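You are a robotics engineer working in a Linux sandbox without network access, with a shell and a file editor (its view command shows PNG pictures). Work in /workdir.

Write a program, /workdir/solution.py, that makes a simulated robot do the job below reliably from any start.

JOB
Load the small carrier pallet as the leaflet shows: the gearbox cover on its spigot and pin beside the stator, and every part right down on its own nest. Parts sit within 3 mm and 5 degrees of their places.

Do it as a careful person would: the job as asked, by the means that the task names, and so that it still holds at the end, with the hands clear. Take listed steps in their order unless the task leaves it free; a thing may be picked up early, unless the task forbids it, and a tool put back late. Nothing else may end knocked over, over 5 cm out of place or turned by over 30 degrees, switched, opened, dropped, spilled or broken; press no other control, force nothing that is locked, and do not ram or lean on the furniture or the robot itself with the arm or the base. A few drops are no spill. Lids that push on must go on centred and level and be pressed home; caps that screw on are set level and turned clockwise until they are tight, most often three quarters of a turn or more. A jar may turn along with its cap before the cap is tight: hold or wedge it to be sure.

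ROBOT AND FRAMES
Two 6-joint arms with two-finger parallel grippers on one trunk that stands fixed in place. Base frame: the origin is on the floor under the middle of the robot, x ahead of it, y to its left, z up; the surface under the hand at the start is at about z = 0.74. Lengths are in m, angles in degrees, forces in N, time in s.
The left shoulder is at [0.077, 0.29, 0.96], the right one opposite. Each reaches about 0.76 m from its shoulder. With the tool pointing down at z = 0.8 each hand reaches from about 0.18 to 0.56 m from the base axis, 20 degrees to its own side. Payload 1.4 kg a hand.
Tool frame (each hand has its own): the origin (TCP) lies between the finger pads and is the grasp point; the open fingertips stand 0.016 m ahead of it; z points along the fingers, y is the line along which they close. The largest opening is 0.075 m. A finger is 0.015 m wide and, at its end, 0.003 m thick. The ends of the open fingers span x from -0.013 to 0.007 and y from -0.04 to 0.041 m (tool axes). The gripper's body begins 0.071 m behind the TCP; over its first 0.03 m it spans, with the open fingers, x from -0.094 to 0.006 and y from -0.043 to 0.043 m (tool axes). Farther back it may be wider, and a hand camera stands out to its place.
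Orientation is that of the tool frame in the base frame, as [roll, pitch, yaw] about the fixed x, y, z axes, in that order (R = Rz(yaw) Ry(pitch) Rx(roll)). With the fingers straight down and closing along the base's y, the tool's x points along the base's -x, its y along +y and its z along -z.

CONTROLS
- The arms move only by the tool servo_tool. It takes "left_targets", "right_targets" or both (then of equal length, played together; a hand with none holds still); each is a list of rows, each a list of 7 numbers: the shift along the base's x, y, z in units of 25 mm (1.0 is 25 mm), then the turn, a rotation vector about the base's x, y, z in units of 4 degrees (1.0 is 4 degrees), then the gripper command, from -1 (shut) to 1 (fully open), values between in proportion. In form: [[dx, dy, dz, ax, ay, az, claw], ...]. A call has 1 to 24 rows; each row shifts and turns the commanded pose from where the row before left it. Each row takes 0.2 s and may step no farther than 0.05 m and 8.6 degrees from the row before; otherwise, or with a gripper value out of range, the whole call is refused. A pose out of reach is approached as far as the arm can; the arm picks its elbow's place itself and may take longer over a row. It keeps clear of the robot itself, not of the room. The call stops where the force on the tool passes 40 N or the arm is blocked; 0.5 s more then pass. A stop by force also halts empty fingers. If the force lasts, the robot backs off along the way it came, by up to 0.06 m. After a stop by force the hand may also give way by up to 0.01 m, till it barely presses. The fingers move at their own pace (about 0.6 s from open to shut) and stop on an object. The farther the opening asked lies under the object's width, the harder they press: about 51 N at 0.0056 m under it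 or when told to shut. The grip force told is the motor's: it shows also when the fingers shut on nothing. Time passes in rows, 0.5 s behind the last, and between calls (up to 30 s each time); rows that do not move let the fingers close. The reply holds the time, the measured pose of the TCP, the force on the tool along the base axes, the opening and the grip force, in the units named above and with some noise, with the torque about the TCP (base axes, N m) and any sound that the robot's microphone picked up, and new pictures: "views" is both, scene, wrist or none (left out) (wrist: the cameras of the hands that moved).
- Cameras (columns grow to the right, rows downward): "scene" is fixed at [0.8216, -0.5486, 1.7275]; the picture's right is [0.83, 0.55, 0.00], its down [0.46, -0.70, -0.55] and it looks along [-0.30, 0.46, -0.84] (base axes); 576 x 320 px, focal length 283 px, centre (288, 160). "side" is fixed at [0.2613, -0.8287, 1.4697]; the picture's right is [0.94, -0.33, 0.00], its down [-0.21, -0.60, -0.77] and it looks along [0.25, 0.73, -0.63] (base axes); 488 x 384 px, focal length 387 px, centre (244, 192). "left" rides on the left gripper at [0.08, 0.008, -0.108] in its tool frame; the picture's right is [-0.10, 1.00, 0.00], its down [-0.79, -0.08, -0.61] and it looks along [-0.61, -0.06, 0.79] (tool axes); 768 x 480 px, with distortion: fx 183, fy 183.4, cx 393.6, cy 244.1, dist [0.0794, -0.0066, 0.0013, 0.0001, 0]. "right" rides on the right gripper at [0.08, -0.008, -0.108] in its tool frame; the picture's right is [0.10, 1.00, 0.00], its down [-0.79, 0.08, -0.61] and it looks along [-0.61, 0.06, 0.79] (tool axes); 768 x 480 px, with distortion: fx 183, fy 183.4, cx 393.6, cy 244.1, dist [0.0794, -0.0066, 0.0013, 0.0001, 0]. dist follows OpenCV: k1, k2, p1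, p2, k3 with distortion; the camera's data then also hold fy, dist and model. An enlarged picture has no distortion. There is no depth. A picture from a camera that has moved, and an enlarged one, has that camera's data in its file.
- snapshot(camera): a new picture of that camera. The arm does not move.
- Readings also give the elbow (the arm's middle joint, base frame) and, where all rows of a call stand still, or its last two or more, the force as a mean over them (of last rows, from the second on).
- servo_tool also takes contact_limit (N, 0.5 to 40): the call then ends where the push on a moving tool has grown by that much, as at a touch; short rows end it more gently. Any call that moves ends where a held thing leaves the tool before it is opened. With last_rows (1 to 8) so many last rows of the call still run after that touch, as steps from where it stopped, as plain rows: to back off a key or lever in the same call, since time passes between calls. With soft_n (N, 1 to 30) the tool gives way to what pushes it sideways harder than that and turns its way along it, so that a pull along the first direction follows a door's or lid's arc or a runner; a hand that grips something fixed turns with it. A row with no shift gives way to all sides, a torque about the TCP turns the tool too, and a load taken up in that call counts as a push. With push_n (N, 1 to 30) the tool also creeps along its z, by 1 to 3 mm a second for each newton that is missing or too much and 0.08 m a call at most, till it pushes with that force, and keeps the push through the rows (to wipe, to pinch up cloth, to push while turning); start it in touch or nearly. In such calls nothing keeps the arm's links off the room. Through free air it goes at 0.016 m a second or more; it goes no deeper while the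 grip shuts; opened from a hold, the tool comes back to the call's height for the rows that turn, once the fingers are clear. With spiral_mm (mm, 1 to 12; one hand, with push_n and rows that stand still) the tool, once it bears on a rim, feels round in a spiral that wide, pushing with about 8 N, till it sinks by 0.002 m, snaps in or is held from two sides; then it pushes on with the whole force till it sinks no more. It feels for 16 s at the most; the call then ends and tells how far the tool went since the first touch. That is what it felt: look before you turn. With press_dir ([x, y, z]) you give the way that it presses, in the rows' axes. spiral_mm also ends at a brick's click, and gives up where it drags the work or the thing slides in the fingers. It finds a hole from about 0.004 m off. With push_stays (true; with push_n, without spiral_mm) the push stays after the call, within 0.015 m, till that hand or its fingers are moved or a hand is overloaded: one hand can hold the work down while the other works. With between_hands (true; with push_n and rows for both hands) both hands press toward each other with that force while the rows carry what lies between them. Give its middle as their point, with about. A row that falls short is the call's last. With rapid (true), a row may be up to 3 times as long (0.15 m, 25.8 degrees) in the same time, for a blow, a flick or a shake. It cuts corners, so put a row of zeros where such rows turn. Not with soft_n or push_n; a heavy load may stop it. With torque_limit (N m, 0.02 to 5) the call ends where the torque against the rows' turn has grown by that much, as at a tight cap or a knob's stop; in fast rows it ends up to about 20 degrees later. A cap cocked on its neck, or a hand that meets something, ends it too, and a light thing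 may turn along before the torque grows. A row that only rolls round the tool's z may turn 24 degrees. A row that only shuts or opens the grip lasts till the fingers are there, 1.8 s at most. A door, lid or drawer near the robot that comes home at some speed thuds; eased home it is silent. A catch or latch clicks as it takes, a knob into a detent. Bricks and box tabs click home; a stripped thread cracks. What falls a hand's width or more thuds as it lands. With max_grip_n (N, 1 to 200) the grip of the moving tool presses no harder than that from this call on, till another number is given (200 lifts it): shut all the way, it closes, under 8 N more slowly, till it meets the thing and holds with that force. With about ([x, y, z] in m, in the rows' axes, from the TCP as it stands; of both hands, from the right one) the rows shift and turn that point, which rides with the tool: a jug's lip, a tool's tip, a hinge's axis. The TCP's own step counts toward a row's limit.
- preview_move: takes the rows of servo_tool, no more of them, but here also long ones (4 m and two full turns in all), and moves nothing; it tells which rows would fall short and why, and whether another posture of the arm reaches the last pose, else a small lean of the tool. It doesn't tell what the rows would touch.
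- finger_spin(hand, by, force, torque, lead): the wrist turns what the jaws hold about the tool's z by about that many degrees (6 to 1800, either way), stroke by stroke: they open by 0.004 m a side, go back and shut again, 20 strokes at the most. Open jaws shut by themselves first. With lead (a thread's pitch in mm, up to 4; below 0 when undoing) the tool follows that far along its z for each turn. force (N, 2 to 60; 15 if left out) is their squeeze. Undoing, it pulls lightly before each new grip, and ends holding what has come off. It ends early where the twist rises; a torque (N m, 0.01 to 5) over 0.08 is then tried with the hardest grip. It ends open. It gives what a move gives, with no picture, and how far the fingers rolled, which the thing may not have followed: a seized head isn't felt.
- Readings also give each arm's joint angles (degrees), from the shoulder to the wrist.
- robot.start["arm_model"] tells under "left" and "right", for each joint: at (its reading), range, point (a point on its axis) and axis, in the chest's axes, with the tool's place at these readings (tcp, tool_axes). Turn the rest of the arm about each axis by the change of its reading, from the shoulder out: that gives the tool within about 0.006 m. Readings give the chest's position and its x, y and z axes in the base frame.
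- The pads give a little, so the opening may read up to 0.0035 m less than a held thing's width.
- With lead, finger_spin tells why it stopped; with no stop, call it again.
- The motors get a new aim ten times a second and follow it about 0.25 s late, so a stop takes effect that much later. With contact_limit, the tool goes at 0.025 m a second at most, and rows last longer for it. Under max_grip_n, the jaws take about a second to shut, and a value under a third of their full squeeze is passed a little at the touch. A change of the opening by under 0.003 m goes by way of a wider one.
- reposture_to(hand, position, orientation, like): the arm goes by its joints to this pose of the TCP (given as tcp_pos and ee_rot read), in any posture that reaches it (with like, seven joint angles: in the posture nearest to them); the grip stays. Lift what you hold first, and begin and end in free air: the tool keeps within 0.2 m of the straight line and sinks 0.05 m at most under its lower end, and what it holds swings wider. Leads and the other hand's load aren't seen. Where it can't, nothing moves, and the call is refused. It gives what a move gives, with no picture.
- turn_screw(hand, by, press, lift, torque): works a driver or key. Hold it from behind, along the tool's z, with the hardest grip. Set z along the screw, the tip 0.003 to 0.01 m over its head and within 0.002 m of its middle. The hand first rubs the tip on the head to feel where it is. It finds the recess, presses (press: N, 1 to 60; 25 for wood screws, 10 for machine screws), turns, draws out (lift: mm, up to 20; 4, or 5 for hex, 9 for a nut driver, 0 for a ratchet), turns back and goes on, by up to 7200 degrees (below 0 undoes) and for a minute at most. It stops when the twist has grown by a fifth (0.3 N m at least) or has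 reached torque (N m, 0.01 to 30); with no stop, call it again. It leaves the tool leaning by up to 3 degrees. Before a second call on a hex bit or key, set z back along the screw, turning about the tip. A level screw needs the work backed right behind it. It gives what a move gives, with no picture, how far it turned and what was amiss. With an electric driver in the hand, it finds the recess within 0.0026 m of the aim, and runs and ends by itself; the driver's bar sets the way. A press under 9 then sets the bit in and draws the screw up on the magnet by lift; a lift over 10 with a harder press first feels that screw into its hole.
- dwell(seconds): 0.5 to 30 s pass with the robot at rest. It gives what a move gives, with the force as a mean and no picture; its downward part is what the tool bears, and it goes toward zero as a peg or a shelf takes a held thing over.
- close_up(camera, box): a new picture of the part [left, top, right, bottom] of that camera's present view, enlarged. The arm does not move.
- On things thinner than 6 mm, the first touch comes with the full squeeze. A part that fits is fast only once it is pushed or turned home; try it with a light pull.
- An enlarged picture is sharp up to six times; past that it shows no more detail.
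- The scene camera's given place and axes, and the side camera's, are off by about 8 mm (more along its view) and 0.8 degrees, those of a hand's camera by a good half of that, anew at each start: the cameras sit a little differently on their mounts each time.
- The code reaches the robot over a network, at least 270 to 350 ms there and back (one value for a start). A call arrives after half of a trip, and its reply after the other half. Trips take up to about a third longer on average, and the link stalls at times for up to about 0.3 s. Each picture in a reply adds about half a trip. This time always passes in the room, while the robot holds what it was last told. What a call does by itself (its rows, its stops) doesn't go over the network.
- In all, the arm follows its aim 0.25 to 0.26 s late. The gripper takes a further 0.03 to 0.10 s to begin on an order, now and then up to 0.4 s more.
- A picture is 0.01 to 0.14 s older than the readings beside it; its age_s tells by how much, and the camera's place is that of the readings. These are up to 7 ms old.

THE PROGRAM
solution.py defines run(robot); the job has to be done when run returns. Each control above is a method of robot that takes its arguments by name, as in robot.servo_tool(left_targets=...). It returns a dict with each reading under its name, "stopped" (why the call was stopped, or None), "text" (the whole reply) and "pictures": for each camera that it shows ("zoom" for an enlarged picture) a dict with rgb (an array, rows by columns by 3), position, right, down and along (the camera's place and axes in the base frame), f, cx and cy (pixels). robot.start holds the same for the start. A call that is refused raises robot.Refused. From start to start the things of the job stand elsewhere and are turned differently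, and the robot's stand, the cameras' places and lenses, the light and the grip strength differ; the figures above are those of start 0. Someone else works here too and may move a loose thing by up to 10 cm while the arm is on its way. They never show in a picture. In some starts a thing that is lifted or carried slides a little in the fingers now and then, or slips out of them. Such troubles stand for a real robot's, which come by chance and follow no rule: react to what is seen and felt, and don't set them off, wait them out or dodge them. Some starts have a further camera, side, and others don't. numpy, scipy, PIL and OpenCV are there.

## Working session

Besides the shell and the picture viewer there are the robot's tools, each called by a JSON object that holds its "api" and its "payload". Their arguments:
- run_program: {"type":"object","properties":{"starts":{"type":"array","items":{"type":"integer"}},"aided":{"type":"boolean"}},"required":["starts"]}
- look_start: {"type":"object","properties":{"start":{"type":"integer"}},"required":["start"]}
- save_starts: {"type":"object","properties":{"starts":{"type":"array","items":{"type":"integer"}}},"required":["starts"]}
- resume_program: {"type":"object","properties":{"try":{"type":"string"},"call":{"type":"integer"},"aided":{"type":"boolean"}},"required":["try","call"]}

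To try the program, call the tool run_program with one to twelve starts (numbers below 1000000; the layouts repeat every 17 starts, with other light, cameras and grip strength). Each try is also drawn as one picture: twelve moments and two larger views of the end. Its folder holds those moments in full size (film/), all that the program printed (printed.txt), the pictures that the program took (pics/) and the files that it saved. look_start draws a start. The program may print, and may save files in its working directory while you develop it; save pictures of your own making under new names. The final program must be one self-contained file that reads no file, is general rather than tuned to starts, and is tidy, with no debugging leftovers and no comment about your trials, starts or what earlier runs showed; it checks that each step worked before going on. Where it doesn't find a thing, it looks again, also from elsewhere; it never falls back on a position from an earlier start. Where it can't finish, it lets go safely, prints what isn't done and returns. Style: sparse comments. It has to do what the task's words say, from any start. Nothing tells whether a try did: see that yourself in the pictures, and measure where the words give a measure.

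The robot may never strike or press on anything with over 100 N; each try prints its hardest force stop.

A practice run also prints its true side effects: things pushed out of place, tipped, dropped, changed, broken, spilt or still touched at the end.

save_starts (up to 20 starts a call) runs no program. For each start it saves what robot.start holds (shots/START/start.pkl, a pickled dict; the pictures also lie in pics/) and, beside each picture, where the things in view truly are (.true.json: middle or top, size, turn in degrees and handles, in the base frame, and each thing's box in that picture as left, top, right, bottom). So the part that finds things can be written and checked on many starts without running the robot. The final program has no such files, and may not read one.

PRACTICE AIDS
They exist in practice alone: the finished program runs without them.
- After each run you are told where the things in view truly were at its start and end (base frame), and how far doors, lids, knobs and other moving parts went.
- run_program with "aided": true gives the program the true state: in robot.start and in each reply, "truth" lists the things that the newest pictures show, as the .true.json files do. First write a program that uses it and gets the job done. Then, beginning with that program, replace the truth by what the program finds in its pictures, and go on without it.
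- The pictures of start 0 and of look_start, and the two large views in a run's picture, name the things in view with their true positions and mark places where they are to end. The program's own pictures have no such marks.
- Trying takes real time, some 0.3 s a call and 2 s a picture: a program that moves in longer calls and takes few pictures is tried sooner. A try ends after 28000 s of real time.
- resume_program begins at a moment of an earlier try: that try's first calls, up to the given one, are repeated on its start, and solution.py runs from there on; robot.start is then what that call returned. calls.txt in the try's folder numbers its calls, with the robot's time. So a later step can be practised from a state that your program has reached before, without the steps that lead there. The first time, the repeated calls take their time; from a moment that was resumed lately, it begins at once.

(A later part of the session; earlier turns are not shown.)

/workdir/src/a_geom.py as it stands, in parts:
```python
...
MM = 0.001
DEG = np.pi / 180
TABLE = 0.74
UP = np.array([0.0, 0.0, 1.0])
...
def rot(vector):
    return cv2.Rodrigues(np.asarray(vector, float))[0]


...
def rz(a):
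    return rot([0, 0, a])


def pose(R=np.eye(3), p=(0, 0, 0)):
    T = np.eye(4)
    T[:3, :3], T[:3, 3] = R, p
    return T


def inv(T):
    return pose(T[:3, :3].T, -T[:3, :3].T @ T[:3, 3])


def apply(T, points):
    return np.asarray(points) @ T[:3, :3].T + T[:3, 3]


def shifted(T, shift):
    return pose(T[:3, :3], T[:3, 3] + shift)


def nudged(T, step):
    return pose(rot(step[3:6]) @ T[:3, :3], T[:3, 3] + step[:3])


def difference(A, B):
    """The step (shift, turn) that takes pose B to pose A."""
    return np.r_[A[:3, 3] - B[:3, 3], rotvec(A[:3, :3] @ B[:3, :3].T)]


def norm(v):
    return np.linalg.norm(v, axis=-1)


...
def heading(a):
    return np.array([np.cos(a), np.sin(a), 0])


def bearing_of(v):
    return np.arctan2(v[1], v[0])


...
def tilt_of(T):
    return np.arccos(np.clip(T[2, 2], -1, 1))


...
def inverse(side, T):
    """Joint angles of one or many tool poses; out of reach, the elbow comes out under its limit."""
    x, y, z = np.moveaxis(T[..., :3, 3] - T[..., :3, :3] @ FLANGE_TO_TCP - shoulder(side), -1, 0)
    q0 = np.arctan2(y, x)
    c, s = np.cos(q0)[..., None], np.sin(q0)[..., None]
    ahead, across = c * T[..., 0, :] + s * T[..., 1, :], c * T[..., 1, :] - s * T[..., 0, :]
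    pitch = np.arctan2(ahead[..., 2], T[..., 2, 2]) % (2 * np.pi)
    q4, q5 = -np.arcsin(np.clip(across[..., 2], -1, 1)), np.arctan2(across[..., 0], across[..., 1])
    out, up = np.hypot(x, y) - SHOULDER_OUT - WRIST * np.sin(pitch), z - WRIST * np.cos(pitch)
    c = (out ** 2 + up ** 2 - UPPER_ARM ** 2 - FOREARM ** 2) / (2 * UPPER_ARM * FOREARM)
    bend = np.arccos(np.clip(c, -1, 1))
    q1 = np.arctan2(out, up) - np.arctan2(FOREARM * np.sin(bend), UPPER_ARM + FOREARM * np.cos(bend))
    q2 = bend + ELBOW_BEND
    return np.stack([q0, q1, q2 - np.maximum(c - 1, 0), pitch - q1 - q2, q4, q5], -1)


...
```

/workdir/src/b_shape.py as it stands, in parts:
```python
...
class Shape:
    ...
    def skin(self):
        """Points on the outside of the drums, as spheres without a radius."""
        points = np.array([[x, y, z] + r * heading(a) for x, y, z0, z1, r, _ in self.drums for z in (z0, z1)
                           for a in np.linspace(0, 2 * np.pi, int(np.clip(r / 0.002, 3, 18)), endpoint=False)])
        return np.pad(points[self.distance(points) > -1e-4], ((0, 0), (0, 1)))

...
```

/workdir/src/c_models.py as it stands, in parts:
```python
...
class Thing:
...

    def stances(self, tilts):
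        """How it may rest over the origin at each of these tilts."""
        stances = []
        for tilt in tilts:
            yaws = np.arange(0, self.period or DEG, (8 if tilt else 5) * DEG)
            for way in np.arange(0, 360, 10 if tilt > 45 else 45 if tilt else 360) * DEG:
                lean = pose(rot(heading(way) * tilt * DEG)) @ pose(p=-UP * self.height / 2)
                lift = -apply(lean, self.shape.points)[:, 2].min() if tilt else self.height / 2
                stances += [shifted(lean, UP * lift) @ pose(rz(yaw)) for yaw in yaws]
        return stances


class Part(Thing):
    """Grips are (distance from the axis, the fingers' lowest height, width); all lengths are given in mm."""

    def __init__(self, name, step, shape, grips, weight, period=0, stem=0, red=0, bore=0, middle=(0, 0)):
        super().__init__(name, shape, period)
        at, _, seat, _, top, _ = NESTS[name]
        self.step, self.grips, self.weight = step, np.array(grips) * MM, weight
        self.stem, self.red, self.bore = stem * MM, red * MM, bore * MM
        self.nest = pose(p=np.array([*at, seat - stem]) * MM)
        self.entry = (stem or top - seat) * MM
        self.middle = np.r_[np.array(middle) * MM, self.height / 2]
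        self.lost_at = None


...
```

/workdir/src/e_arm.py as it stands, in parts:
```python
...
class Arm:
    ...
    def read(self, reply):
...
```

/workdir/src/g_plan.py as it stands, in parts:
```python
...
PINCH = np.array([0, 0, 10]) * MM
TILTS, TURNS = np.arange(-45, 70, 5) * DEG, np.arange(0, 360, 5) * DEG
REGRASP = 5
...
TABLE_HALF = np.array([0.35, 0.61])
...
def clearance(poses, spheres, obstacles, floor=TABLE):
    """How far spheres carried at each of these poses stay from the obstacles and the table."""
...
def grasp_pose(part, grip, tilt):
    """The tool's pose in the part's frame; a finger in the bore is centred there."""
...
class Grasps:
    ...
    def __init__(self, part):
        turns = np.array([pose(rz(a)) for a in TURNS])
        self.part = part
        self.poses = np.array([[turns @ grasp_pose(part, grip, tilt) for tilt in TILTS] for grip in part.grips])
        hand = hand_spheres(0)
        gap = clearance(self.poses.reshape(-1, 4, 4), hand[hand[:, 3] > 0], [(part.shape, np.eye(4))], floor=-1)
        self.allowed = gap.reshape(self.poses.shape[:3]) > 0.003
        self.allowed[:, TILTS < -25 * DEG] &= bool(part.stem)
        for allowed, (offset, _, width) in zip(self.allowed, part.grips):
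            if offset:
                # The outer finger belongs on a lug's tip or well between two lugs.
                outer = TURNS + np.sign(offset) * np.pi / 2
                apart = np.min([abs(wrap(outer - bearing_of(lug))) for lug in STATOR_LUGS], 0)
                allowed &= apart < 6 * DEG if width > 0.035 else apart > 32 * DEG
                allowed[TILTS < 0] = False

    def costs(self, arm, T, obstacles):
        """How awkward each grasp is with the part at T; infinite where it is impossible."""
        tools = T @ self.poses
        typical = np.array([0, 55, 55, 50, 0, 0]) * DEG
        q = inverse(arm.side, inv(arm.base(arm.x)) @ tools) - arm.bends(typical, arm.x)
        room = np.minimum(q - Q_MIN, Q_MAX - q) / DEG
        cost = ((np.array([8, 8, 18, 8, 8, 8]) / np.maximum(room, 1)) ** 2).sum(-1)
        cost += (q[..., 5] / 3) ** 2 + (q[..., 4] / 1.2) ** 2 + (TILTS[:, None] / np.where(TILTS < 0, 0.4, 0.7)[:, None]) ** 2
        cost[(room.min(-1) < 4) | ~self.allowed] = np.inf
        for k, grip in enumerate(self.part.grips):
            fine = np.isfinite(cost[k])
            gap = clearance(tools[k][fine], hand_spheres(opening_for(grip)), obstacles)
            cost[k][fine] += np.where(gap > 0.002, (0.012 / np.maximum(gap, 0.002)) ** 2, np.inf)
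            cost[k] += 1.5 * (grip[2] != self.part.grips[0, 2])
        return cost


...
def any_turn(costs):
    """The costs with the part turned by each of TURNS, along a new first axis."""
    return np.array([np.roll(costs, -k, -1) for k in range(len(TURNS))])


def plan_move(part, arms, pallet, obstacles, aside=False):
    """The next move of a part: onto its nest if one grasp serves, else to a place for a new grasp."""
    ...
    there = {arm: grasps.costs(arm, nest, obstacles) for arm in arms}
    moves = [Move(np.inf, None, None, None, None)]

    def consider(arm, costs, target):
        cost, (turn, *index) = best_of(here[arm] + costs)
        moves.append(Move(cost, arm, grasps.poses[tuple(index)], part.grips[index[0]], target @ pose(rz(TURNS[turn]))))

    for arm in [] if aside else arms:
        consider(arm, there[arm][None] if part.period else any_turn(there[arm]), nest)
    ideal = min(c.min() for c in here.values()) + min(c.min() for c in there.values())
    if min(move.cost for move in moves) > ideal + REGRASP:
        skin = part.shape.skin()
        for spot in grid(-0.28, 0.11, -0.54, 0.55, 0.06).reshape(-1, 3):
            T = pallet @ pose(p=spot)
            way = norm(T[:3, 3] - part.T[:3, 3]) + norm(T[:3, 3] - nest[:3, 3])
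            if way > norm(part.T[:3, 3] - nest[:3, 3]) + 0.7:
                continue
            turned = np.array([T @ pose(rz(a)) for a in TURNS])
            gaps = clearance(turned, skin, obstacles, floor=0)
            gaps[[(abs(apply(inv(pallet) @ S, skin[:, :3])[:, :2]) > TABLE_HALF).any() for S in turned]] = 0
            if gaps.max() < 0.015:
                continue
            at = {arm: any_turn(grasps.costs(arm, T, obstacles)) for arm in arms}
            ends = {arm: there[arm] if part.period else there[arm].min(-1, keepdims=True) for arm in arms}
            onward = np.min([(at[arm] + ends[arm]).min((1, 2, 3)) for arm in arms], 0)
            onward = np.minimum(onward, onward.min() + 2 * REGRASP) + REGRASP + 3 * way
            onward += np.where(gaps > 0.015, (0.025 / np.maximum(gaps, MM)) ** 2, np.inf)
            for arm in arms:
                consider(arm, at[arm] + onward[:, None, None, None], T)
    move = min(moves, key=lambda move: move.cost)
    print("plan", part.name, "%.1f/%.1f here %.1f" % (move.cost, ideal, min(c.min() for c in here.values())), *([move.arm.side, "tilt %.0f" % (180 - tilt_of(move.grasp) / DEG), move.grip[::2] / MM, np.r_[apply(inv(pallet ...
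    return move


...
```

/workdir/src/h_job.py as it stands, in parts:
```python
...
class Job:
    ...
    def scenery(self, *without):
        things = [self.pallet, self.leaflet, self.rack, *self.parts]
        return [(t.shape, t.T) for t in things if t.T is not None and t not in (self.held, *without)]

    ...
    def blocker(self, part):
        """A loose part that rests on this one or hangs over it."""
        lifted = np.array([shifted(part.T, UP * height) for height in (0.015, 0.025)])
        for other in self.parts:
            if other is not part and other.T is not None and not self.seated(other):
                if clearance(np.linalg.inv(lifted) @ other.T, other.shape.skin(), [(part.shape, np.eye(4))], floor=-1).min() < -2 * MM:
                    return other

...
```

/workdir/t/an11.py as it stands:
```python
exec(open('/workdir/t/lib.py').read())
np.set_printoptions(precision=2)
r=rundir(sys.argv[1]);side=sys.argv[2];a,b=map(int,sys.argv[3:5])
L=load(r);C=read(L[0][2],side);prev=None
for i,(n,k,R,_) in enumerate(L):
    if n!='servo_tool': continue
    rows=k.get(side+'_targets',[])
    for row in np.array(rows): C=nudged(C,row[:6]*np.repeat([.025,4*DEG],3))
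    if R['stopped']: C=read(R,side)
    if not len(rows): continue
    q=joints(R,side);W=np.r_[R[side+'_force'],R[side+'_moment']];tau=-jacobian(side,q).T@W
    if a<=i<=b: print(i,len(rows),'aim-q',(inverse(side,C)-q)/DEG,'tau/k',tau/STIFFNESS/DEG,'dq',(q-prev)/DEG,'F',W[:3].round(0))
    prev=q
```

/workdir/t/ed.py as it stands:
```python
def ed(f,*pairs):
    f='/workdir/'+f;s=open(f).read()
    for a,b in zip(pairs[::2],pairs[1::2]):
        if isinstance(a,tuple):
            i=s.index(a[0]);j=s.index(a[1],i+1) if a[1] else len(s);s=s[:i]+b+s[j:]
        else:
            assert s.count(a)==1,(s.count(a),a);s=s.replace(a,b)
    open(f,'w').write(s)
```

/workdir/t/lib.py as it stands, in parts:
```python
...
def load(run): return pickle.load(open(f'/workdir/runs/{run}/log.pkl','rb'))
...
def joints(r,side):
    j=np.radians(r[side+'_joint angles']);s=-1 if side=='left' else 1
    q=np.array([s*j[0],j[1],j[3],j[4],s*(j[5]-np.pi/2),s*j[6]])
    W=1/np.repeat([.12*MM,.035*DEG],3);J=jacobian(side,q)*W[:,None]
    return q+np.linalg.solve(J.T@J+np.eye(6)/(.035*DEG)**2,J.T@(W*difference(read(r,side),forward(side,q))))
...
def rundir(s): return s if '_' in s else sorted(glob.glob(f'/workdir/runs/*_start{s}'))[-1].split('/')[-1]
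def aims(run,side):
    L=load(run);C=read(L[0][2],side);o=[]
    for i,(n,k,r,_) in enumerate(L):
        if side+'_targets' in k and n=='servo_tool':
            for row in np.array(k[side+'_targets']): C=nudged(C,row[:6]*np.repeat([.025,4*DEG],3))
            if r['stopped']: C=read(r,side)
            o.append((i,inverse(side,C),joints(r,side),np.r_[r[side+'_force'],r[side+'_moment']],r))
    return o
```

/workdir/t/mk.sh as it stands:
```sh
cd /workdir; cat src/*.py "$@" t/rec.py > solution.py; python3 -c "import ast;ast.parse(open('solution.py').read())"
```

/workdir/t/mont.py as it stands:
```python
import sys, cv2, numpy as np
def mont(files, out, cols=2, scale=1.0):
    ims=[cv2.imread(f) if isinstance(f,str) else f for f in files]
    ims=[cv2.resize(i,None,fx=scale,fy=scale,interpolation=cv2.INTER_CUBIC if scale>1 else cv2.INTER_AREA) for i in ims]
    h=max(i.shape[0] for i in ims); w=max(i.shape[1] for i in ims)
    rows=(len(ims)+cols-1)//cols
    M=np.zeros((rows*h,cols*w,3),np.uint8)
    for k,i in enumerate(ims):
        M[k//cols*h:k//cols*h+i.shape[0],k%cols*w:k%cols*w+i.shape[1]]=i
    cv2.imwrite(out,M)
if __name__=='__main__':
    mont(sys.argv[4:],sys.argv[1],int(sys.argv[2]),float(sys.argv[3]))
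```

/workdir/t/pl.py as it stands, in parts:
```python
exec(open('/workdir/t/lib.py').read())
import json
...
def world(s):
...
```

```bash
cd /workdir && python3 - <<'E'
exec(open('t/ed.py').read())
ed('src/g_plan.py',
'TILTS, TURNS = np.arange(-45, 70, 5) * DEG, np.arange(0, 360, 5) * DEG','TURNS = np.arange(0, 360, 5) * DEG',
'''        self.part = part
        self.poses = np.array([[turns @ grasp_pose(part, grip, tilt) for tilt in TILTS] for grip in part.grips])
''','''        self.part, self.lying = part, tilt_of(part.T) > 55 * DEG
        tilts = (np.r_[-105:-70:15, 45:70:5, 75:110:15] if self.lying else np.r_[-25:70:5]) * DEG
        self.poses = np.array([[turns @ grasp_pose(part, grip, tilt) for tilt in tilts] for grip in part.grips])
''',
'        self.allowed[:, TILTS < -25 * DEG] &= bool(part.stem)\n','',
'allowed[TILTS < 0]','allowed[tilts < 0]',
''' + (TILTS[:, None] / np.where(TILTS < 0, 0.4, 0.7)[:, None]) ** 2
''','''
        cost += (np.arccos(np.clip(-tools[..., 2, 2], -1, 1)) / np.where(tools[..., 2, 0] > 0, 0.4, 0.7)) ** 2
''',
('            turned = np.array([T @','    move = min('),'''            turned = np.array([T @ pose(rz(a)) @ stance for a in TURNS[::6 if grasps.lying else 1]])
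            gaps = clearance(turned, skin, obstacles, floor=0)
            gaps[[(abs(apply(inv(pallet) @ S, skin[:, :3])[:, :2]) > TABLE_HALF).any() for S in turned]] = 0
            if gaps.max() < 0.015:
                continue
            at = {arm: np.array([grasps.costs(arm, S, obstacles) for S in turned]) if grasps.lying
                  else any_turn(grasps.costs(arm, T, obstacles)) for arm in arms}
            onward = np.min([(at[arm] + ends[arm]).min((1, 2, 3)) for arm in arms], 0)
            onward = np.minimum(onward, onward.min() + 2 * REGRASP) + REGRASP + 3 * way
            onward += np.where(gaps > 0.015, (0.025 / np.maximum(gaps, MM)) ** 2, np.inf)
            for arm in arms:
                consider(arm, at[arm] + onward[:, None, None, None], turned)
''',
'''        skin = part.shape.skin()
''','''        skin, stance = part.shape.skin(), part.stances([90 * grasps.lying])[0]
        ends = {arm: there[arm] if part.period else there[arm].min(-1, keepdims=True) for arm in arms}
''',
'def consider(arm, costs, target):','def consider(arm, costs, targets):',
'target @ pose(rz(TURNS[turn]))))','targets[turn]))',
'any_turn(there[arm]), nest)','any_turn(there[arm]), [nest @ pose(rz(a)) for a in TURNS])',
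'+ 0.7:','+ (0.3 if grasps.lying else 0.7):',
'    if min(move.cost for move in moves) > ideal + REGRASP:','    if min(move.cost for move in moves) > ideal + REGRASP + 2:')
ed('src/h_job.py','for height in (0.015, 0.025)','for height in np.arange(0.015, 0.031, 0.003)')
E
cat >> t/pl.py <<'E'
if __name__=='__main__' and sys.argv[1]=='lying':
    j=world(6)
    for p in j.parts[:2]: p.T=j.pallet.T@p.nest
    for p in j.parts[2],j.parts[7]:
      if p.name=='pinion':
        for o in j.parts[:7]: o.T=j.pallet.T@o.nest
      for S in p.stances([90])[::6]:
        p.T=shifted(S,[.453,-.366,TABLE]);t0=time.time();print(round(bearing_of(p.T[:3,2])/DEG),end=' ');plan_move(p,j.arms,j.pallet.T,j.scenery(p));print('%.0fs'%(time.time()-t0),end=' ')
E
(python3 t/pl.py lying;python3 t/pl.py 'rotor,narrow bearing' 3 6) | sed 's/  */ /g; s/\[ /[/g; s/\.\([] ]\)/\1/g; s/plan //'; sed -i 's/ "$@"//' t/mk.sh; sh t/mk.sh
```

```text
-90 rotor 5.1/2.1 here 0.5 right tilt 60 [0 54] [-83 -70 24 115] [-26 55 80 58 -28 60] [22 28 137 -47 -3 -2]
0s -30 rotor 9.5/1.9 here 0.3 right tilt 75 [0 12] [-83 -70 24 50] [-19 70 42 78 -18 7] [16 29 144 -71 -18 -5]
9s 30 rotor 5.8/1.9 here 0.3 right tilt 65 [0 54] [-83 -70 24 5] [1 65 56 75 20 -24] [21 30 140 -58 -3 -2]
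0s 90 rotor 5.3/2.1 here 0.5 right tilt 60 [0 54] [-83 -70 24 -65] [8 46 98 39 29 -81] [22 28 137 -47 -3 -2]
0s 150 rotor 22.4/1.9 here 0.3 right tilt 75 [0 12] [20 -402 27 180] [10 65 68 76 50 46] [-12 52 124 -65 4 85]
7s -150 rotor 14.3/1.9 here 0.3 right tilt 65 [0 12] [-83 -70 24 -140] [-36 56 89 66 -41 112] [21 22 140 -49 -3 -2]
8s -90 pinion 5.6/2.5 here 0.9 right tilt 65 [0 14] [-115 8 24 125] [-27 56 79 55 -23 60] [32 29 138 -55 -3 -2]
0s -30 pinion 19.5/2.3 here 0.7 right tilt 90 [0 14] [-175 -274 11 30] [-4 63 59 68 22 28] [-28 33 128 -3 -30 37]
21s 30 pinion 7.3/2.3 here 0.8 right tilt 65 [0 14] [-115 8 24 15] [2 73 44 80 19 -23] [32 29 138 -55 -3 -2]
0s 90 pinion 5.9/2.5 here 0.9 right tilt 65 [0 14] [-115 8 24 -55] [9 46 98 38 24 -80] [32 29 138 -55 -3 -2]
0s 150 pinion 61.7/2.3 here 0.7 right tilt 75 [0 14] [-40 -390 11 180] [9 69 62 76 51 45] [-17 54 135 -78 0 83]
16s -150 pinion 18.7/2.3 here 0.7 right tilt 90 [0 14] [-100 -390 11 180] [3 38 113 13 26 -30] [-24 33 125 -8 -12 69]
13s 3 r505 rotor 15.1/3.1 here 1.5 right tilt 65 [0 54] [-83 -70 24 50] [25 71 42 63 24 -57] [32 35 128 -51 -3 -2]
3 r287 pinion narrow bearing 2.7/2.6 here 1.1 right tilt 5 [0 35] [-113 -148 30 125] [-16 25 128 22 -4 -52] [26 51 72 51 0 6]
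6 r440 rotor 18.8/1.9 here 0.3 right tilt 90 [0 12] [-19 -264 27 -30] [-24 58 73 67 -37 -32] [4 40 126 -33 25 -67]
6 r353 narrow bearing 2.5/2.4 here 1.0 right tilt 0 [0 35] [-113 -148 30 -45] [2 41 100 38 -1 0] [14 48 78 52 0 -1]
```

```bash
cd /workdir && python3 - <<'E'
exec(open('t/ed.py').read())
ed('src/g_plan.py','''part.stances([90 * grasps.lying])[0]''','''part.stance(part.T[:3, :3]) if grasps.lying else np.eye(4)''')
ed('src/c_models.py',('    def stances','\n\nclass Part'),'''    def stance(self, R):
        """Its pose when it rests over the origin, turned like this."""
        T = pose(R) @ pose(p=-UP * self.height / 2)
        return shifted(T, -UP * apply(T, np.vstack([self.shape.points, np.zeros(3)]))[:, 2].min())

    def stances(self, tilts):
        return [self.stance(rot(heading(way * DEG) * tilt * DEG) @ rz(yaw)) for tilt in tilts
                for way in range(0, 360, 10 if tilt > 45 else 45 if tilt else 360)
                for yaw in np.arange(0, self.period or DEG, (8 if tilt else 5) * DEG)]
''')
E
(python3 t/pl.py lying) | sed 's/  */ /g; s/\[ /[/g; s/\.\([] ]\)/\1/g; s/plan //' | grep -v ' 24 '; sh t/mk.sh
```

```text
0s 150 rotor 12.1/1.9 here 0.3 right tilt 90 [0 54] [-100 -402 27 -60] [-12 47 83 48 0 18] [-21 46 85 48 0 69]
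6s -150 rotor 12.2/1.9 here 0.3 right tilt 90 [0 54] [-100 -402 27 -120] [-6 45 86 47 -1 -36] [-21 46 85 48 0 69]
0s -30 pinion 13.1/2.3 here 0.7 right tilt 90 [0 14] [-246 -225 11 0] [-13 51 79 48 0 17] [-4 32 116 31 0 26]
0s 150 pinion 13.5/2.3 here 0.7 right tilt 90 [0 14] [-85 -274 11 90] [-11 45 91 43 0 19] [-4 45 91 43 -1 -64]
13s -150 pinion 13.5/2.3 here 0.7 right tilt 90 [0 14] [-85 -274 11 30] [-8 44 92 42 -1 -38] [-4 45 91 43 -1 -64]
12s 
```

{"api": "run_program", "payload": {"starts": [14,2,3,6], "aided": true}}

```text
start 14: the program ran to its end; ended at 233 s after 121 calls; force stops 0; side effects: none; picture: runs/014_start14/film.png
truly, at the start (base frame, m): small gearbox cover middle [0.617, 0.448, 0.763], turned -93.0 degrees; small wound stator middle [0.726, -0.25, 0.762], turned 116.0 degrees; small end shield middle [0.322, 0.384, 0.756], turned 82.0 degrees; small drive gear middle [0.354, -0.192, 0.753], turned 16.0 degrees; pinion shaft middle [0.292, -0.324, 0.77], turned -59.0 degrees; finished rotor middle [0.587, -0.186, 0.782], turned -171.0 degrees; wide sealed bearing middle [0.297, 0.015, 0.747], turned -100.0 degrees; narrow sealed bearing middle [0.377, -0.292, 0.745], turned -2.0 degrees; small carrier pallet middle [0.57, 0.1, 0.766], turned -90.0 degrees
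truly, at the end (base frame, m): small gearbox cover middle [0.64, 0.183, 0.801], turned -90.0 degrees; small wound stator middle [0.731, -0.248, 0.762], turned 116.0 degrees; small end shield middle [0.322, 0.384, 0.756], turned 82.0 degrees; small drive gear middle [0.354, -0.192, 0.753], turned 16.0 degrees; pinion shaft middle [0.292, -0.324, 0.77], turned -59.0 degrees; finished rotor middle [0.587, -0.186, 0.782], turned -171.0 degrees; wide sealed bearing middle [0.297, 0.015, 0.747], turned -100.0 degrees; narrow sealed bearing middle [0.377, -0.292, 0.745], turned -2.0 degrees; tape measure middle [0.885, -0.43, 0.773], turned -70.0 degrees; pallet leaflet middle [0.857, 0.125, 0.873], turned -88.0 degrees; small carrier pallet middle [0.57, 0.1, 0.766], turned -90.0 degrees
 on its nest: stator, rotor, gear, shield, wide bearing, narrow bearing, pinion

start 2: the program ran to its end; ended at 1362 s after 796 calls; force stops 3, the hardest at 40 N; side effects: kit cover is still touched; picture: runs/014_start2/film.png
truly, at the start (base frame, m): small gearbox cover middle [0.752, 0.369, 0.763], turned 27.0 degrees; small wound stator middle [0.794, -0.38, 0.762], turned -121.0 degrees; small end shield middle [0.468, 0.305, 0.756], turned 155.0 degrees; small drive gear middle [0.349, -0.206, 0.753], turned 139.0 degrees; pinion shaft middle [0.454, -0.443, 0.77], turned -102.0 degrees; finished rotor middle [0.408, -0.055, 0.782], turned 164.0 degrees; wide sealed bearing middle [0.496, -0.266, 0.747], turned -143.0 degrees; narrow sealed bearing middle [0.516, -0.376, 0.745], turned 120.0 degrees; small carrier pallet middle [0.62, 0.0, 0.766], turned -90.0 degrees
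truly, at the end (base frame, m): small gearbox cover middle [0.223, 0.501, 1.039], turned -22.0 degrees; small wound stator middle [0.751, -0.382, 0.762], turned -117.0 degrees; small end shield middle [0.468, 0.305, 0.756], turned 155.0 degrees; small drive gear middle [0.349, -0.206, 0.753], turned 139.0 degrees; pinion shaft middle [0.454, -0.443, 0.77], turned -102.0 degrees; finished rotor middle [0.408, -0.055, 0.782], turned 164.0 degrees; wide sealed bearing middle [0.496, -0.266, 0.747], turned -143.0 degrees; narrow sealed bearing middle [0.516, -0.376, 0.745], turned 120.0 degrees; tape measure middle [0.935, -0.53, 0.773], turned -70.0 degrees; pallet leaflet middle [0.9, -0.046, 0.873], turned -93.0 degrees; small carrier pallet middle [0.62, 0.0, 0.766], turned -90.0 degrees
 nest: cover, stator, rotor, gear, shield, wide bearing, narrow bearing, pinion

start 3: the program ran to its end; ended at 1132 s after 717 calls; force stops 2, the hardest at 40 N; side effects: none; picture: runs/014_start3/film.png
truly, at the start (base frame, m): small gearbox cover middle [0.691, 0.372, 0.763], turned -20.0 degrees; small wound stator middle [0.746, -0.344, 0.762], turned -17.0 degrees; small end shield middle [0.484, 0.449, 0.756], turned 78.0 degrees; small drive gear middle [0.451, -0.288, 0.753], turned -41.0 degrees; pinion shaft middle [0.34, -0.387, 0.781], turned 93.0 degrees; finished rotor middle [0.561, -0.176, 0.768], turned -4.0 degrees; wide sealed bearing middle [0.332, -0.175, 0.747], turned 102.0 degrees; narrow sealed bearing middle [0.33, -0.398, 0.745], turned 51.0 degrees; small carrier pallet middle [0.57, 0.05, 0.766], turned -90.0 degrees
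truly, at the end (base frame, m): small gearbox cover middle [0.697, 0.367, 0.763], turned -14.0 degrees; small wound stator middle [0.737, -0.349, 0.762], turned -13.0 degrees; small end shield middle [0.484, 0.449, 0.756], turned 78.0 degrees; small drive gear middle [0.451, -0.288, 0.753], turned -41.0 degrees; pinion shaft middle [0.34, -0.387, 0.781], turned 93.0 degrees; finished rotor middle [0.561, -0.176, 0.768], turned -4.0 degrees; wide sealed bearing middle [0.332, -0.175, 0.747], turned 102.0 degrees; narrow sealed bearing middle [0.33, -0.398, 0.745], turned 51.0 degrees; tape measure middle [0.885, -0.48, 0.773], turned -70.0 degrees; pallet leaflet middle [0.853, 0.028, 0.873], turned -88.0 degrees; small carrier pallet middle [0.57, 0.05, 0.766], turned -90.0 degrees
 nest: cover, stator, rotor, gear, shield, wide bearing, narrow bearing, pinion

start 6: the program ran to its end; ended at 588 s after 339 calls; force stops 7, the hardest at 40 N; side effects: none; picture: runs/014_start6/film.png
truly, at the start (base frame, m): small gearbox cover middle [0.68, 0.312, 0.763], turned 9.0 degrees; small wound stator middle [0.723, -0.399, 0.762], turned -82.0 degrees; small end shield middle [0.426, 0.239, 0.756], turned 62.0 degrees; small drive gear middle [0.313, -0.269, 0.753], turned 67.0 degrees; pinion shaft middle [0.281, -0.371, 0.77], turned -24.0 degrees; finished rotor middle [0.453, -0.366, 0.766], turned 91.0 degrees; wide sealed bearing middle [0.521, -0.532, 0.747], turned -68.0 degrees; narrow sealed bearing middle [0.413, -0.285, 0.745], turned -148.0 degrees; small carrier pallet middle [0.57, -0.05, 0.766], turned -90.0 degrees
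truly, at the end (base frame, m): small gearbox cover middle [0.64, 0.033, 0.801], turned -90.0 degrees; small wound stator middle [0.708, -0.397, 0.762], turned -84.0 degrees; small end shield middle [0.426, 0.239, 0.756], turned 62.0 degrees; small drive gear middle [0.313, -0.269, 0.753], turned 67.0 degrees; pinion shaft middle [0.281, -0.371, 0.77], turned -24.0 degrees; finished rotor middle [0.453, -0.366, 0.766], turned 91.0 degrees; wide sealed bearing middle [0.521, -0.532, 0.747], turned -68.0 degrees; narrow sealed bearing middle [0.413, -0.285, 0.745], turned -148.0 degrees; tape measure middle [0.885, -0.58, 0.773], turned -70.0 degrees; pallet leaflet middle [0.846, -0.092, 0.873], turned -93.0 degrees; small carrier pallet middle [0.57, -0.05, 0.766], turned -90.0 degrees
 on its nest: stator, rotor, gear, shield, wide bearing, narrow bearing, pinion
```

```bash
cd /workdir; grep -v -e tap -e down runs/014_start14/out.txt | sed -n '/plan stator/,$p' | cut -c1-190; echo;  grep -v -e tap -e down runs/014_start3/out.txt | sed -n '/plan cover/,$p' | head -24| cut -c1-190
```

```text
plan stator 15.7/4.0 here 1.8 right tilt 45 [42.5 26. ] [-40. -420. 0. -90.] [5. 72. 44. 19. -15. -10.] [-15. 54. 75. 64. -44. -107.]
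  #94 sight stator m0.82 n491 [2.3 -1.3 0.5 -0. -0.1 -0.1] truth [726. -250.] 0 116.0 0
  #99 sight stator m0.71 n498 [0.1 0.4 0.6 -0. -0.2 -0.1] truth [726. -250.] 0 116.0 0
  slid [-6. 0.3 -14.2 -0.3 1.8 0.1]
  shut [-0.3 1.1 -1.2 0.2 1.1 0.3] 27.6
STOP stopped in row 7 (right hand): the arm was blocked; the commanded pose is now the measured one [5. 70.7 44.4 25.5 -13.6 -9.8]
Stopped: row 1 steps farther than a row can; nothing moved
Not on its nest: stator, rotor, gear, shield, wide bearing, narrow bearing, pinion
cpu 44

plan cover 2.0/1.8 here 0.9 left tilt 30 [0. 40.] [69. 105. 38. 0.] [5. 64. 49. 30. -14. -22.] [-13. 57. 53. 33. 12. 24.]
  #68 sight cover m0.60 n633 [15.3 0.1 6.3 -0. -0.8 0.2] truth [691. 372.] 0 -20.0 0
  settle 12 [16.8 1.5 19.2 -0.8 4.9 0.9]
  #82 sight cover m0.51 n574 [-11.8 -1.1 -8.4 -0.4 0.9 0.1] truth [691. 372.] 0 -20.0 0
  settle 12 [9.8 0.7 12. -0.9 4.4 0.9]
  #95 sight cover m0.52 n581 [-0.8 -0. -0.8 -0.4 1. 0. ] truth [691. 372.] 0 -20.0 0
  slid [14.7 1.2 8.5 -0. -2.5 0. ]
  settle 12 [7.5 0.6 8.3 -0.4 1.9 0.6]
cover: the fingers do not get round it
plan cover 2.1/1.8 here 0.9 left tilt 30 [0. 40.] [69. 105. 38. 0.] [5. 65. 48. 31. -14. -22.] [-13. 57. 53. 33. 12. 24.]
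  #116 sight cover m0.55 n623 [5.3 -0.1 0.9 0. 0.3 0.3] truth [693. 372.] 0 -19.0 0
  settle 12 [14.9 0.9 17.5 -0.6 4.3 1.1]
  #130 sight cover m0.52 n576 [-3.1 -0.2 -0.4 -0.3 0.8 0.1] truth [693. 372.] 0 -19.0 0
  settle 12 [16.2 1.3 15.2 -0.8 6.5 1.2]
  #143 sight cover m0.54 n580 [-1.1 -0.5 -0.5 -0.6 1. -0.1] truth [693. 372.] 0 -19.0 0
  slid [17.4 0.8 8.8 0.4 -2.9 -0.2]
  settle 12 [9. 0.5 8.1 -0.4 1.1 0.4]
cover: the fingers do not get round it
plan cover 2.1/1.8 here 0.9 left tilt 30 [0. 40.] [69. 105. 38. 0.] [5. 64. 49. 29. -12. -17.] [-13. 58. 51. 36. 14. 29.]
  #165 sight cover m0.57 n609 [4. -0.6 0.5 -0. 0.4 0. ] truth [693. 371.] 0 -19.0 0
  settle 12 [14.3 0.5 17.5 -0.7 4.5 0.6]
  #179 sight cover m0.53 n560 [-2.4 0.1 -0.4 -0.2 0.4 0.1] truth [693. 371.] 0 -19.0 0
  slid [15.8 -0. 8.7 -0.1 -2.7 -0. ]
  settle 12 [7. 0.5 8.2 -0.4 1.7 0.3]
```

```bash
cd /workdir && grep -v -e tap -e down runs/014_start3/out.txt | sed '/plan cover/,$d' | grep -v 'pallet m0.[678]' | cut -c1-150;  grep -h STOP runs/014_start[236]/out.txt | cut -c17-200 | sed 's/the commanded pose is now the measured one//'; sed -n '/plan stator/,$p' runs/014_start14/out.txt | grep tap; python3 t/an11.py 14 right 100 120 | sed 's/  */ /g; s/\[ /[/g' | tail -4
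```

```text
  #23 leaflet m0.97 n39 [11.6 -24.2 -0.2 0.1 0.1 1.5]
  #27 seek 0.75 stator m0.86 n496 [0.2 0.2 -0.4 0. 0.4 -0. ] truth [746. -344.] 0 -17.0 0
  #28 seek 0.45 rotor m0.32 n153 [0.1 -12. 0.1 0.8 -0.8 0.1] truth [561. -176.] -13 -4.0 85
  #32 seek 0.70 rack m0.62 n246 [1.6 0.4 -1.6 0.8 -0.7 0.5]
  #33 seek 0.76 gear m0.76 n231 [-0. -0.3 0.7 -0.4 0.2 -0. ] truth [451. -288.] 0 -41.0 0
  #34 seek 0.49 rotor m0.43 n153 [2.2 2. -2.1 -0.2 0.1 -0. ] truth [561. -176.] -13 -4.0 85
  #35 seek 0.77 wide bearing m0.82 n288 [0.2 -0.9 1.3 -0.3 0.4 0. ] truth [332. -175.] 0 102.0 0
  #36 seek 0.60 narrow bearing m0.54 n213 [-0.1 -0.1 1.8 -1.7 1.1 -0.1] truth [330. -398.] 0 51.0 0
  #37 seek 0.48 pinion m0.34 n145 [3.9 1.4 -4.8 1.6 -0.9 -0.1] truth [340. -387.] 11 93.0 0
  #41 seek 0.46 rotor m0.45 n155 [4.4 0.5 -3.6 0. -0.1 -0. ] truth [561. -176.] -13 -4.0 85
  #42 seek 0.52 pinion m0.39 n145 [-0.1 -0.9 3. 1.1 -2. -0.1] truth [340. -387.] 11 93.0 0
  #47 seek 0.54 cover m0.58 n692 [0.3 0.3 0.4 0.2 -0.2 -0. ] truth [691. 372.] 0 -20.0 0
  #48 seek 0.67 shield m0.64 n383 [0.6 0.5 -1.8 -0.4 0.8 0.1] truth [484. 449.] 0 78.0 0
  #49 seek 0.47 rotor m0.22 n203 [-0.3 2.9 1.5 1.9 0.2 0. ] truth [561. -176.] -13 -4.0 85
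  #50 seek 0.60 pinion m0.50 n85 [2.6 1.5 -6.1 0.2 0.4 0. ] truth [340. -387.] 11 93.0 0
  #54 seek 0.57 pinion m0.70 n77 [4.6 -6.2 -8.2 -0.2 0.1 0. ] truth [340. -387.] 11 93.0 0
  #59 seek 0.47 rotor m0.44 n151 [1.5 3.5 -2.6 0.1 0.1 0. ] truth [561. -176.] -13 -4.0 85
  #60 seek 0.59 rotor m0.57 n220 [-0.2 -0.3 -0. -0.2 0. -0.4] truth [561. -176.] -13 -4.0 85
  #64 seek 0.48 rotor m0.44 n154 [3.3 3.6 -3. 0.1 0.1 0. ] truth [561. -176.] -13 -4.0 85
  #65 seek 0.50 rotor m0.61 n229 [-0.4 0.9 -2.1 -0.7 0.2 -2.2] truth [561. -176.] -13 -4.0 85
1.8 17.2 32.2 -10.8 -8. ]
row 2 (left hand): the force on the tool passed its limit at 40 N (the readings are from after the stop);  [-0.7 59.5 67.7 19.3 -30.7 -34.3]
row 2 (left hand): the force on the tool passed its limit at 40 N (the readings are from after the stop);  [-0.5 60.1 66.2 20.7 -30.3 -34.4]
 78.1 17.9 51.3 -3.1 -4.2]
row 2 (left hand): the arm was blocked;  [-17.7 74. 25.2 42.1 -3.1 -3.5]
row 2 (left hand): the force on the tool passed its limit at 40 N (the readings are from after the stop);  [-17.7 75.7 23.1 42.1 -4. -4.3]
 77.2 17. 43.7 -3.8 -4.3]
row 7 (right hand): the arm was blocked;  [-5.7 79.4 28.3 27.4 18.4 11.4]
row 4 (right hand): the arm was blocked;  [-5.7 78.2 23.3 35.9 18.3 11. ]
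83.9 20.6 26.3 18.4 11.4]
row 2 (right hand): the arm was blocked;  [-5.6 85.1 19.9 27.7 18.5 12. ]
row 2 (right hand): the arm was blocked;  [-6.1 84.1 19.8 25.5 18.1 11.6]
77.9 22.6 32. -8.2 -3.6]
76. 14.7 32.8 -8.3 -3.9]
row 2 (right hand): the force on the tool passed its limit at 40 N (the readings are from after the stop);  [-6.3 71.4 47.4 12.7 8.3 12.9]
row 2 (right hand): the force on the tool passed its limit at 40 N (the readings are from after the stop);  [-6.7 80.5 30.3 22.7 7.6 12.3]
row 2 (right hand): the held thing left the tool;  [-6.4 72.5 29.3 25. 7.9 13.1]
79.6 20.5 34.3 -12.9 -9.3]
row 7 (right hand): the arm was blocked;  [-3. 69.7 46.9 18.5 -10.1 -6.1]
row 20 (right hand): the force on the tool passed its limit at 40 N (the readings are from after the stop);  [-6.9 73.7 29.8 38.8 -11.4 -17.9]
row 2 (right hand): the force on the tool passed its limit at 40 N (the readings are from after the stop);  [-6.9 71.1 30.8 39.1 -11.4 -17.9]
row 3 (right hand): the force on the tool passed its limit at 40 N (the readings are from after the stop);  [-6.9 68.2 30.3 37.9 -11.7 -17.9]
row 2 (right hand): the force on the tool passed its limit at 40 N (the readings are from after the stop);  [-7.5 67.9 48.9 21.3 -14.9 -22.3]
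row 7 (right hand): the arm was blocked;  [-7.5 71.3 39.3 31.4 -14.6 -22.5]
row 4 (right hand): the force on the tool passed its limit at 40 N (the readings are from after the stop);  [-7.5 75.5 28.6 29.8 -14.4 -22.5]
row 2 (right hand): the force on the tool passed its limit at 40 N (the readings are from after the stop);  [-7.5 74.6 29.8 32.4 -14.4 -22.5]
row 2 (right hand): the force on the tool passed its limit at 40 N (the readings are from after the stop);  [-7.5 72.7 29.5 30.6 -14.4 -22.5]
      tap [0. 0.7 0.2 0.4 -0. -0. ] [0. 0.2 2.5 -0.1 -0.1 -0. ] [-0.1 0.7 0.3 0.4 0.5 0.6]
      tap [0.1 -0.3 -0.3 -1.1 -0. -0. ] [0. -0.6 0. -2.3 -0. 0. ] [-0.1 0.7 0.3 0.4 0.5 0.6]
      tap [0. 0.2 0. 0.7 0. -0. ] [0. 0.1 -0.1 1.2 -0. -0. ] [-0.1 1. 0.6 0.8 0.5 0.6]
      tap [0.1 1. 0.2 0.6 0. -0. ] [0. 0.9 2. -0.8 -0.1 -0.2] [-0. 1.1 -0.4 0.5 0.5 0.6]
      tap [0.1 -0.5 -0.2 0. 0. 0. ] [0. -1.9 1. -0.6 -0. -0. ] [0. 0.4 0.6 -0. 0.5 0.6]
      tap [0.1 1. -0.1 -0.4 0.2 0. ] [0. 0.5 0.9 -1.6 0.1 -0. ] [0.1 1.2 1.1 -0. 0.5 0.6]
      tap [0.1 0.2 -0.2 0.5 0.1 0. ] [0. 0.3 -0.7 0.9 0.1 0. ] [0.1 1.4 1.5 1. 0.7 0.6]
      tap [-0. 0.7 0.1 -0.6 -0. -0. ] [0. 2.5 -2.2 -0.1 -0. -0. ] [-0.1 1.2 -1.1 -0.7 0.5 0.6]
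      tap [-0. -0.9 0.2 1.2 0. -0. ] [0. -0. -0.5 2.2 -0. -0. ] [-0.1 -0.3 -0.6 0.7 0.5 0.6]
      tap [-0. -0.3 0.1 -0.6 0. -0. ] [0. 0. -0.1 -0.8 0. 0. ] [-0.1 0.1 -0.2 -0.4 0.5 0.6]
      tap [-0. -0.3 0.1 0.1 0. -0. ] [0. -0. 0.3 -0.1 -0. 0. ] [-0.1 0.5 0.2 0.3 0.5 0.6]
      tap [-0. -0.1 0.1 -0.4 0. -0. ] [0. -0.1 0.2 -0.5 -0. 0. ] [-0.1 0.8 -0.2 -0.5 0.5 0.6]
      tap [-0. 0.2 0.2 -0.4 0. -0. ] [0. 0.3 0.2 -0.5 0. -0. ] [-0.1 0.5 -0.4 -0.5 0.5 0.6]
      tap [-0. 0.2 0.2 -0.4 0. -0. ] [0. 0.5 0. -0.1 -0. -0. ] [-0.1 0.4 -0.5 -0.6 0.5 0.6]
      tap [-0. -0.3 0.1 -0.2 0. -0. ] [0. 0. -0.4 0.1 0. 0. ] [-0.1 0.7 -0.2 -0.3 0.5 0.6]
      tap [-0. 0.1 0.2 -0.4 0. -0. ] [0. 0.3 -0.2 -0.1 -0. -0. ] [-0.1 -0.1 0.3 0.1 0.5 0.6]
      tap [-0. 0.2 0.2 -0.4 0. -0. ] [0. 0.5 -1.2 -0. -0. -0. ] [-0.1 -0.5 0.7 0.3 0.5 0.6]
      tap [-0. 0.1 0.4 0.4 0. -0. ] [0. 0.2 -1.1 0.7 0. 0. ] [-0.1 -1. 1.2 0.7 0.5 0.6]
117 2 aim-q [0.08 -3.22 0.02 -4.18 0.19 -0.65] tau/k [-0.69 -4.28 -4.13 -21.58 2.75 -1.94] dq [-0.09 0.51 -1.21 -0.01 -0.02 -0.01] F [-15. -1. -5.]
118 2 aim-q [0.05 -3.12 0.21 -4.17 0.13 -0.68] tau/k [-0.62 -5.09 -5. -26.7 2.85 -2.08] dq [0.02 0.21 -1.09 0.72 0.04 0.03] F [-19. -1. -6.]
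119 3 aim-q [0.06 -3.01 1.71 -0.25 0.15 -0.44] tau/k [-0.15 -1.52 -1.26 -6.15 0.3 -0.95] dq [-0.01 -0.11 -1.5 -3.91 -0.02 -0.24] F [-3. 0. -2.]
120 10 aim-q [0. -4.41 2.8 1.38 -0. -0.04] tau/k [-0.49 -1.81 -1.12 -3.37 0.49 0.11] dq [0.06 0.09 -11.11 8.5 -0. 0.05] F [-0. 1. -4.]
```

```bash
cd /workdir && cat > t/an14.py <<'E'
exec(open('/workdir/t/lib.py').read())
np.set_printoptions(precision=1)
seen=0
for r in sys.argv[1:]:
  r=rundir(r);L=load(r)
  for side in('left','right'):
    C=read(L[0][2],side);M=C;clk=0;dirty=False
    for i,(n,k,R,_) in enumerate(L):
        if n!='servo_tool': continue
        rows=k.get(side+'_targets',[]);C0=C;mx=0
        for row in np.array(rows): C=nudged(C,row[:6]*np.repeat([.025,4*DEG],3))
        M1=read(R,side);lag=difference(C,M1)
        if len(rows):
            if 'out of reach' in R['text'] and seen<2: print(r,i,R['text'][:420]);seen+=1
            if not dirty and (R['stopped'] or norm(lag[:3])>.072 or 'out of reach' in R['text']): print(r,i,len(rows),'lag %.0f %.1f'%(norm(lag[:3])/MM,norm(lag[3:])/DEG),'cmd %.0f'%(norm(difference(C,C0)[:3])/MM),'moved',difference(M1,M)[:3]/MM,(inverse(side,C)-joints(R,side))/DEG,'q3 %.0f'%(joints(R,side)[2]/DEG),'dt %.1f'%(R['clock']-clk),(R['stopped'] or '')[11:50],'OOR'*('out of reach' in R['text']))
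        if R['stopped'] or 'out of reach' in R['text']: C=read(R,side);dirty=True
        M=M1;clk=R['clock']
E
python3 t/an14.py 013_start12 013_start14 14 2 3 6| sed 's/  */ /g; s/\[ /[/g'; python3 - <<'E'
exec(open('/workdir/t/lib.py').read())
n=0
for r in sorted(glob.glob('runs/0*/log.pkl')):
    for a,k,R,_ in load(r.split('/')[1]):
        if a in('preview_move','reposture_to') and n<3: print(r,a,k,R['text'][:300]);n+=1
E
```

```text
013_start12 119 7 lag 82 9.0 cmd 122 moved [-5.6 3.2 16.8] [-0. -5.3 -2.9 -1.1 -1.8 0.7] q3 50 dt 2.3 
013_start12 121 24 lag 75 12.4 cmd 254 moved [-52.4 236.3 64.5] [0.1 -5.4 -0.6 -5.3 2.1 2.2] q3 49 dt 6.9 
013_start14 109 7 lag 95 11.1 cmd 143 moved [-3.9 -1.9 21.9] [-0. -5.1 -3.3 -2.6 -0.4 0.6] q3 42 dt 2.2 
014_start14 106 7 lag 117 15.4 cmd 116 moved [-17. -3.9 5.8] [0. -5.8 -4.5 -4.9 0.1 -0.8] q3 44 dt 2.7 row 7 (right hand): the arm was blocked 
014_start2 66 clock: 164.4
left_tcp_pos: [0.7414, 0.3538, 0.8287]
left_ee_rot: [178.4, 49.6, -165.5]
left_force: [-5.8, -0.7, 3.6]
left_moment: [0.02, -0.09, -0.01]
left_width: 0.0577
left_grip_force: 0.1
left_joint angles: [-2.4, 81.8, 0.0, 17.2, 32.2, 100.8, 8.0]
left_elbow: [0.3411, 0.312, 0.9982]
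left hand out of reach, approached as far as the arm can: row 2 (row 2: the arm is stretched; short by 0.013 m and 1.0 degrees)
righ
014_start2 66 2 lag 15 1.9 cmd 1 moved [1.6 -1.5 5.6] [0.1 -0.2 2.4 -0.2 -0.2 -0. ] q3 17 dt 1.3 OOR
014_start2 578 clock: 855.6
left_tcp_pos: [0.6537, 0.1175, 0.8223]
left_ee_rot: [179.6, 32.8, 167.4]
left_force: [3.6, 0.3, -3.0]
left_moment: [0.02, 0.26, -0.05]
left_width: 0.0388
left_grip_force: 51.6
left_joint angles: [17.6, 78.1, 0.0, 17.9, 51.3, 93.1, 4.2]
left_elbow: [0.3252, 0.216, 1.014]
left hand out of reach, approached as far as the arm can: row 2 (row 2: the arm is stretched; short by 0.01 m and 2.0 degrees)
right_tcp
014_start3 513 8 lag 9 1.4 cmd 15 moved [-6.5 0.3 -30.5] [-0.2 3.1 -8.9 7.2 0. -0. ] q3 23 dt 1.7 OOR
014_start6 162 24 lag 40 3.6 cmd 59 moved [-16. 2.4 33.9] [-0. 3.1 -13.2 6.5 -0. 0.1] q3 30 dt 4.7 row 20 (right hand): the force on the t 
```

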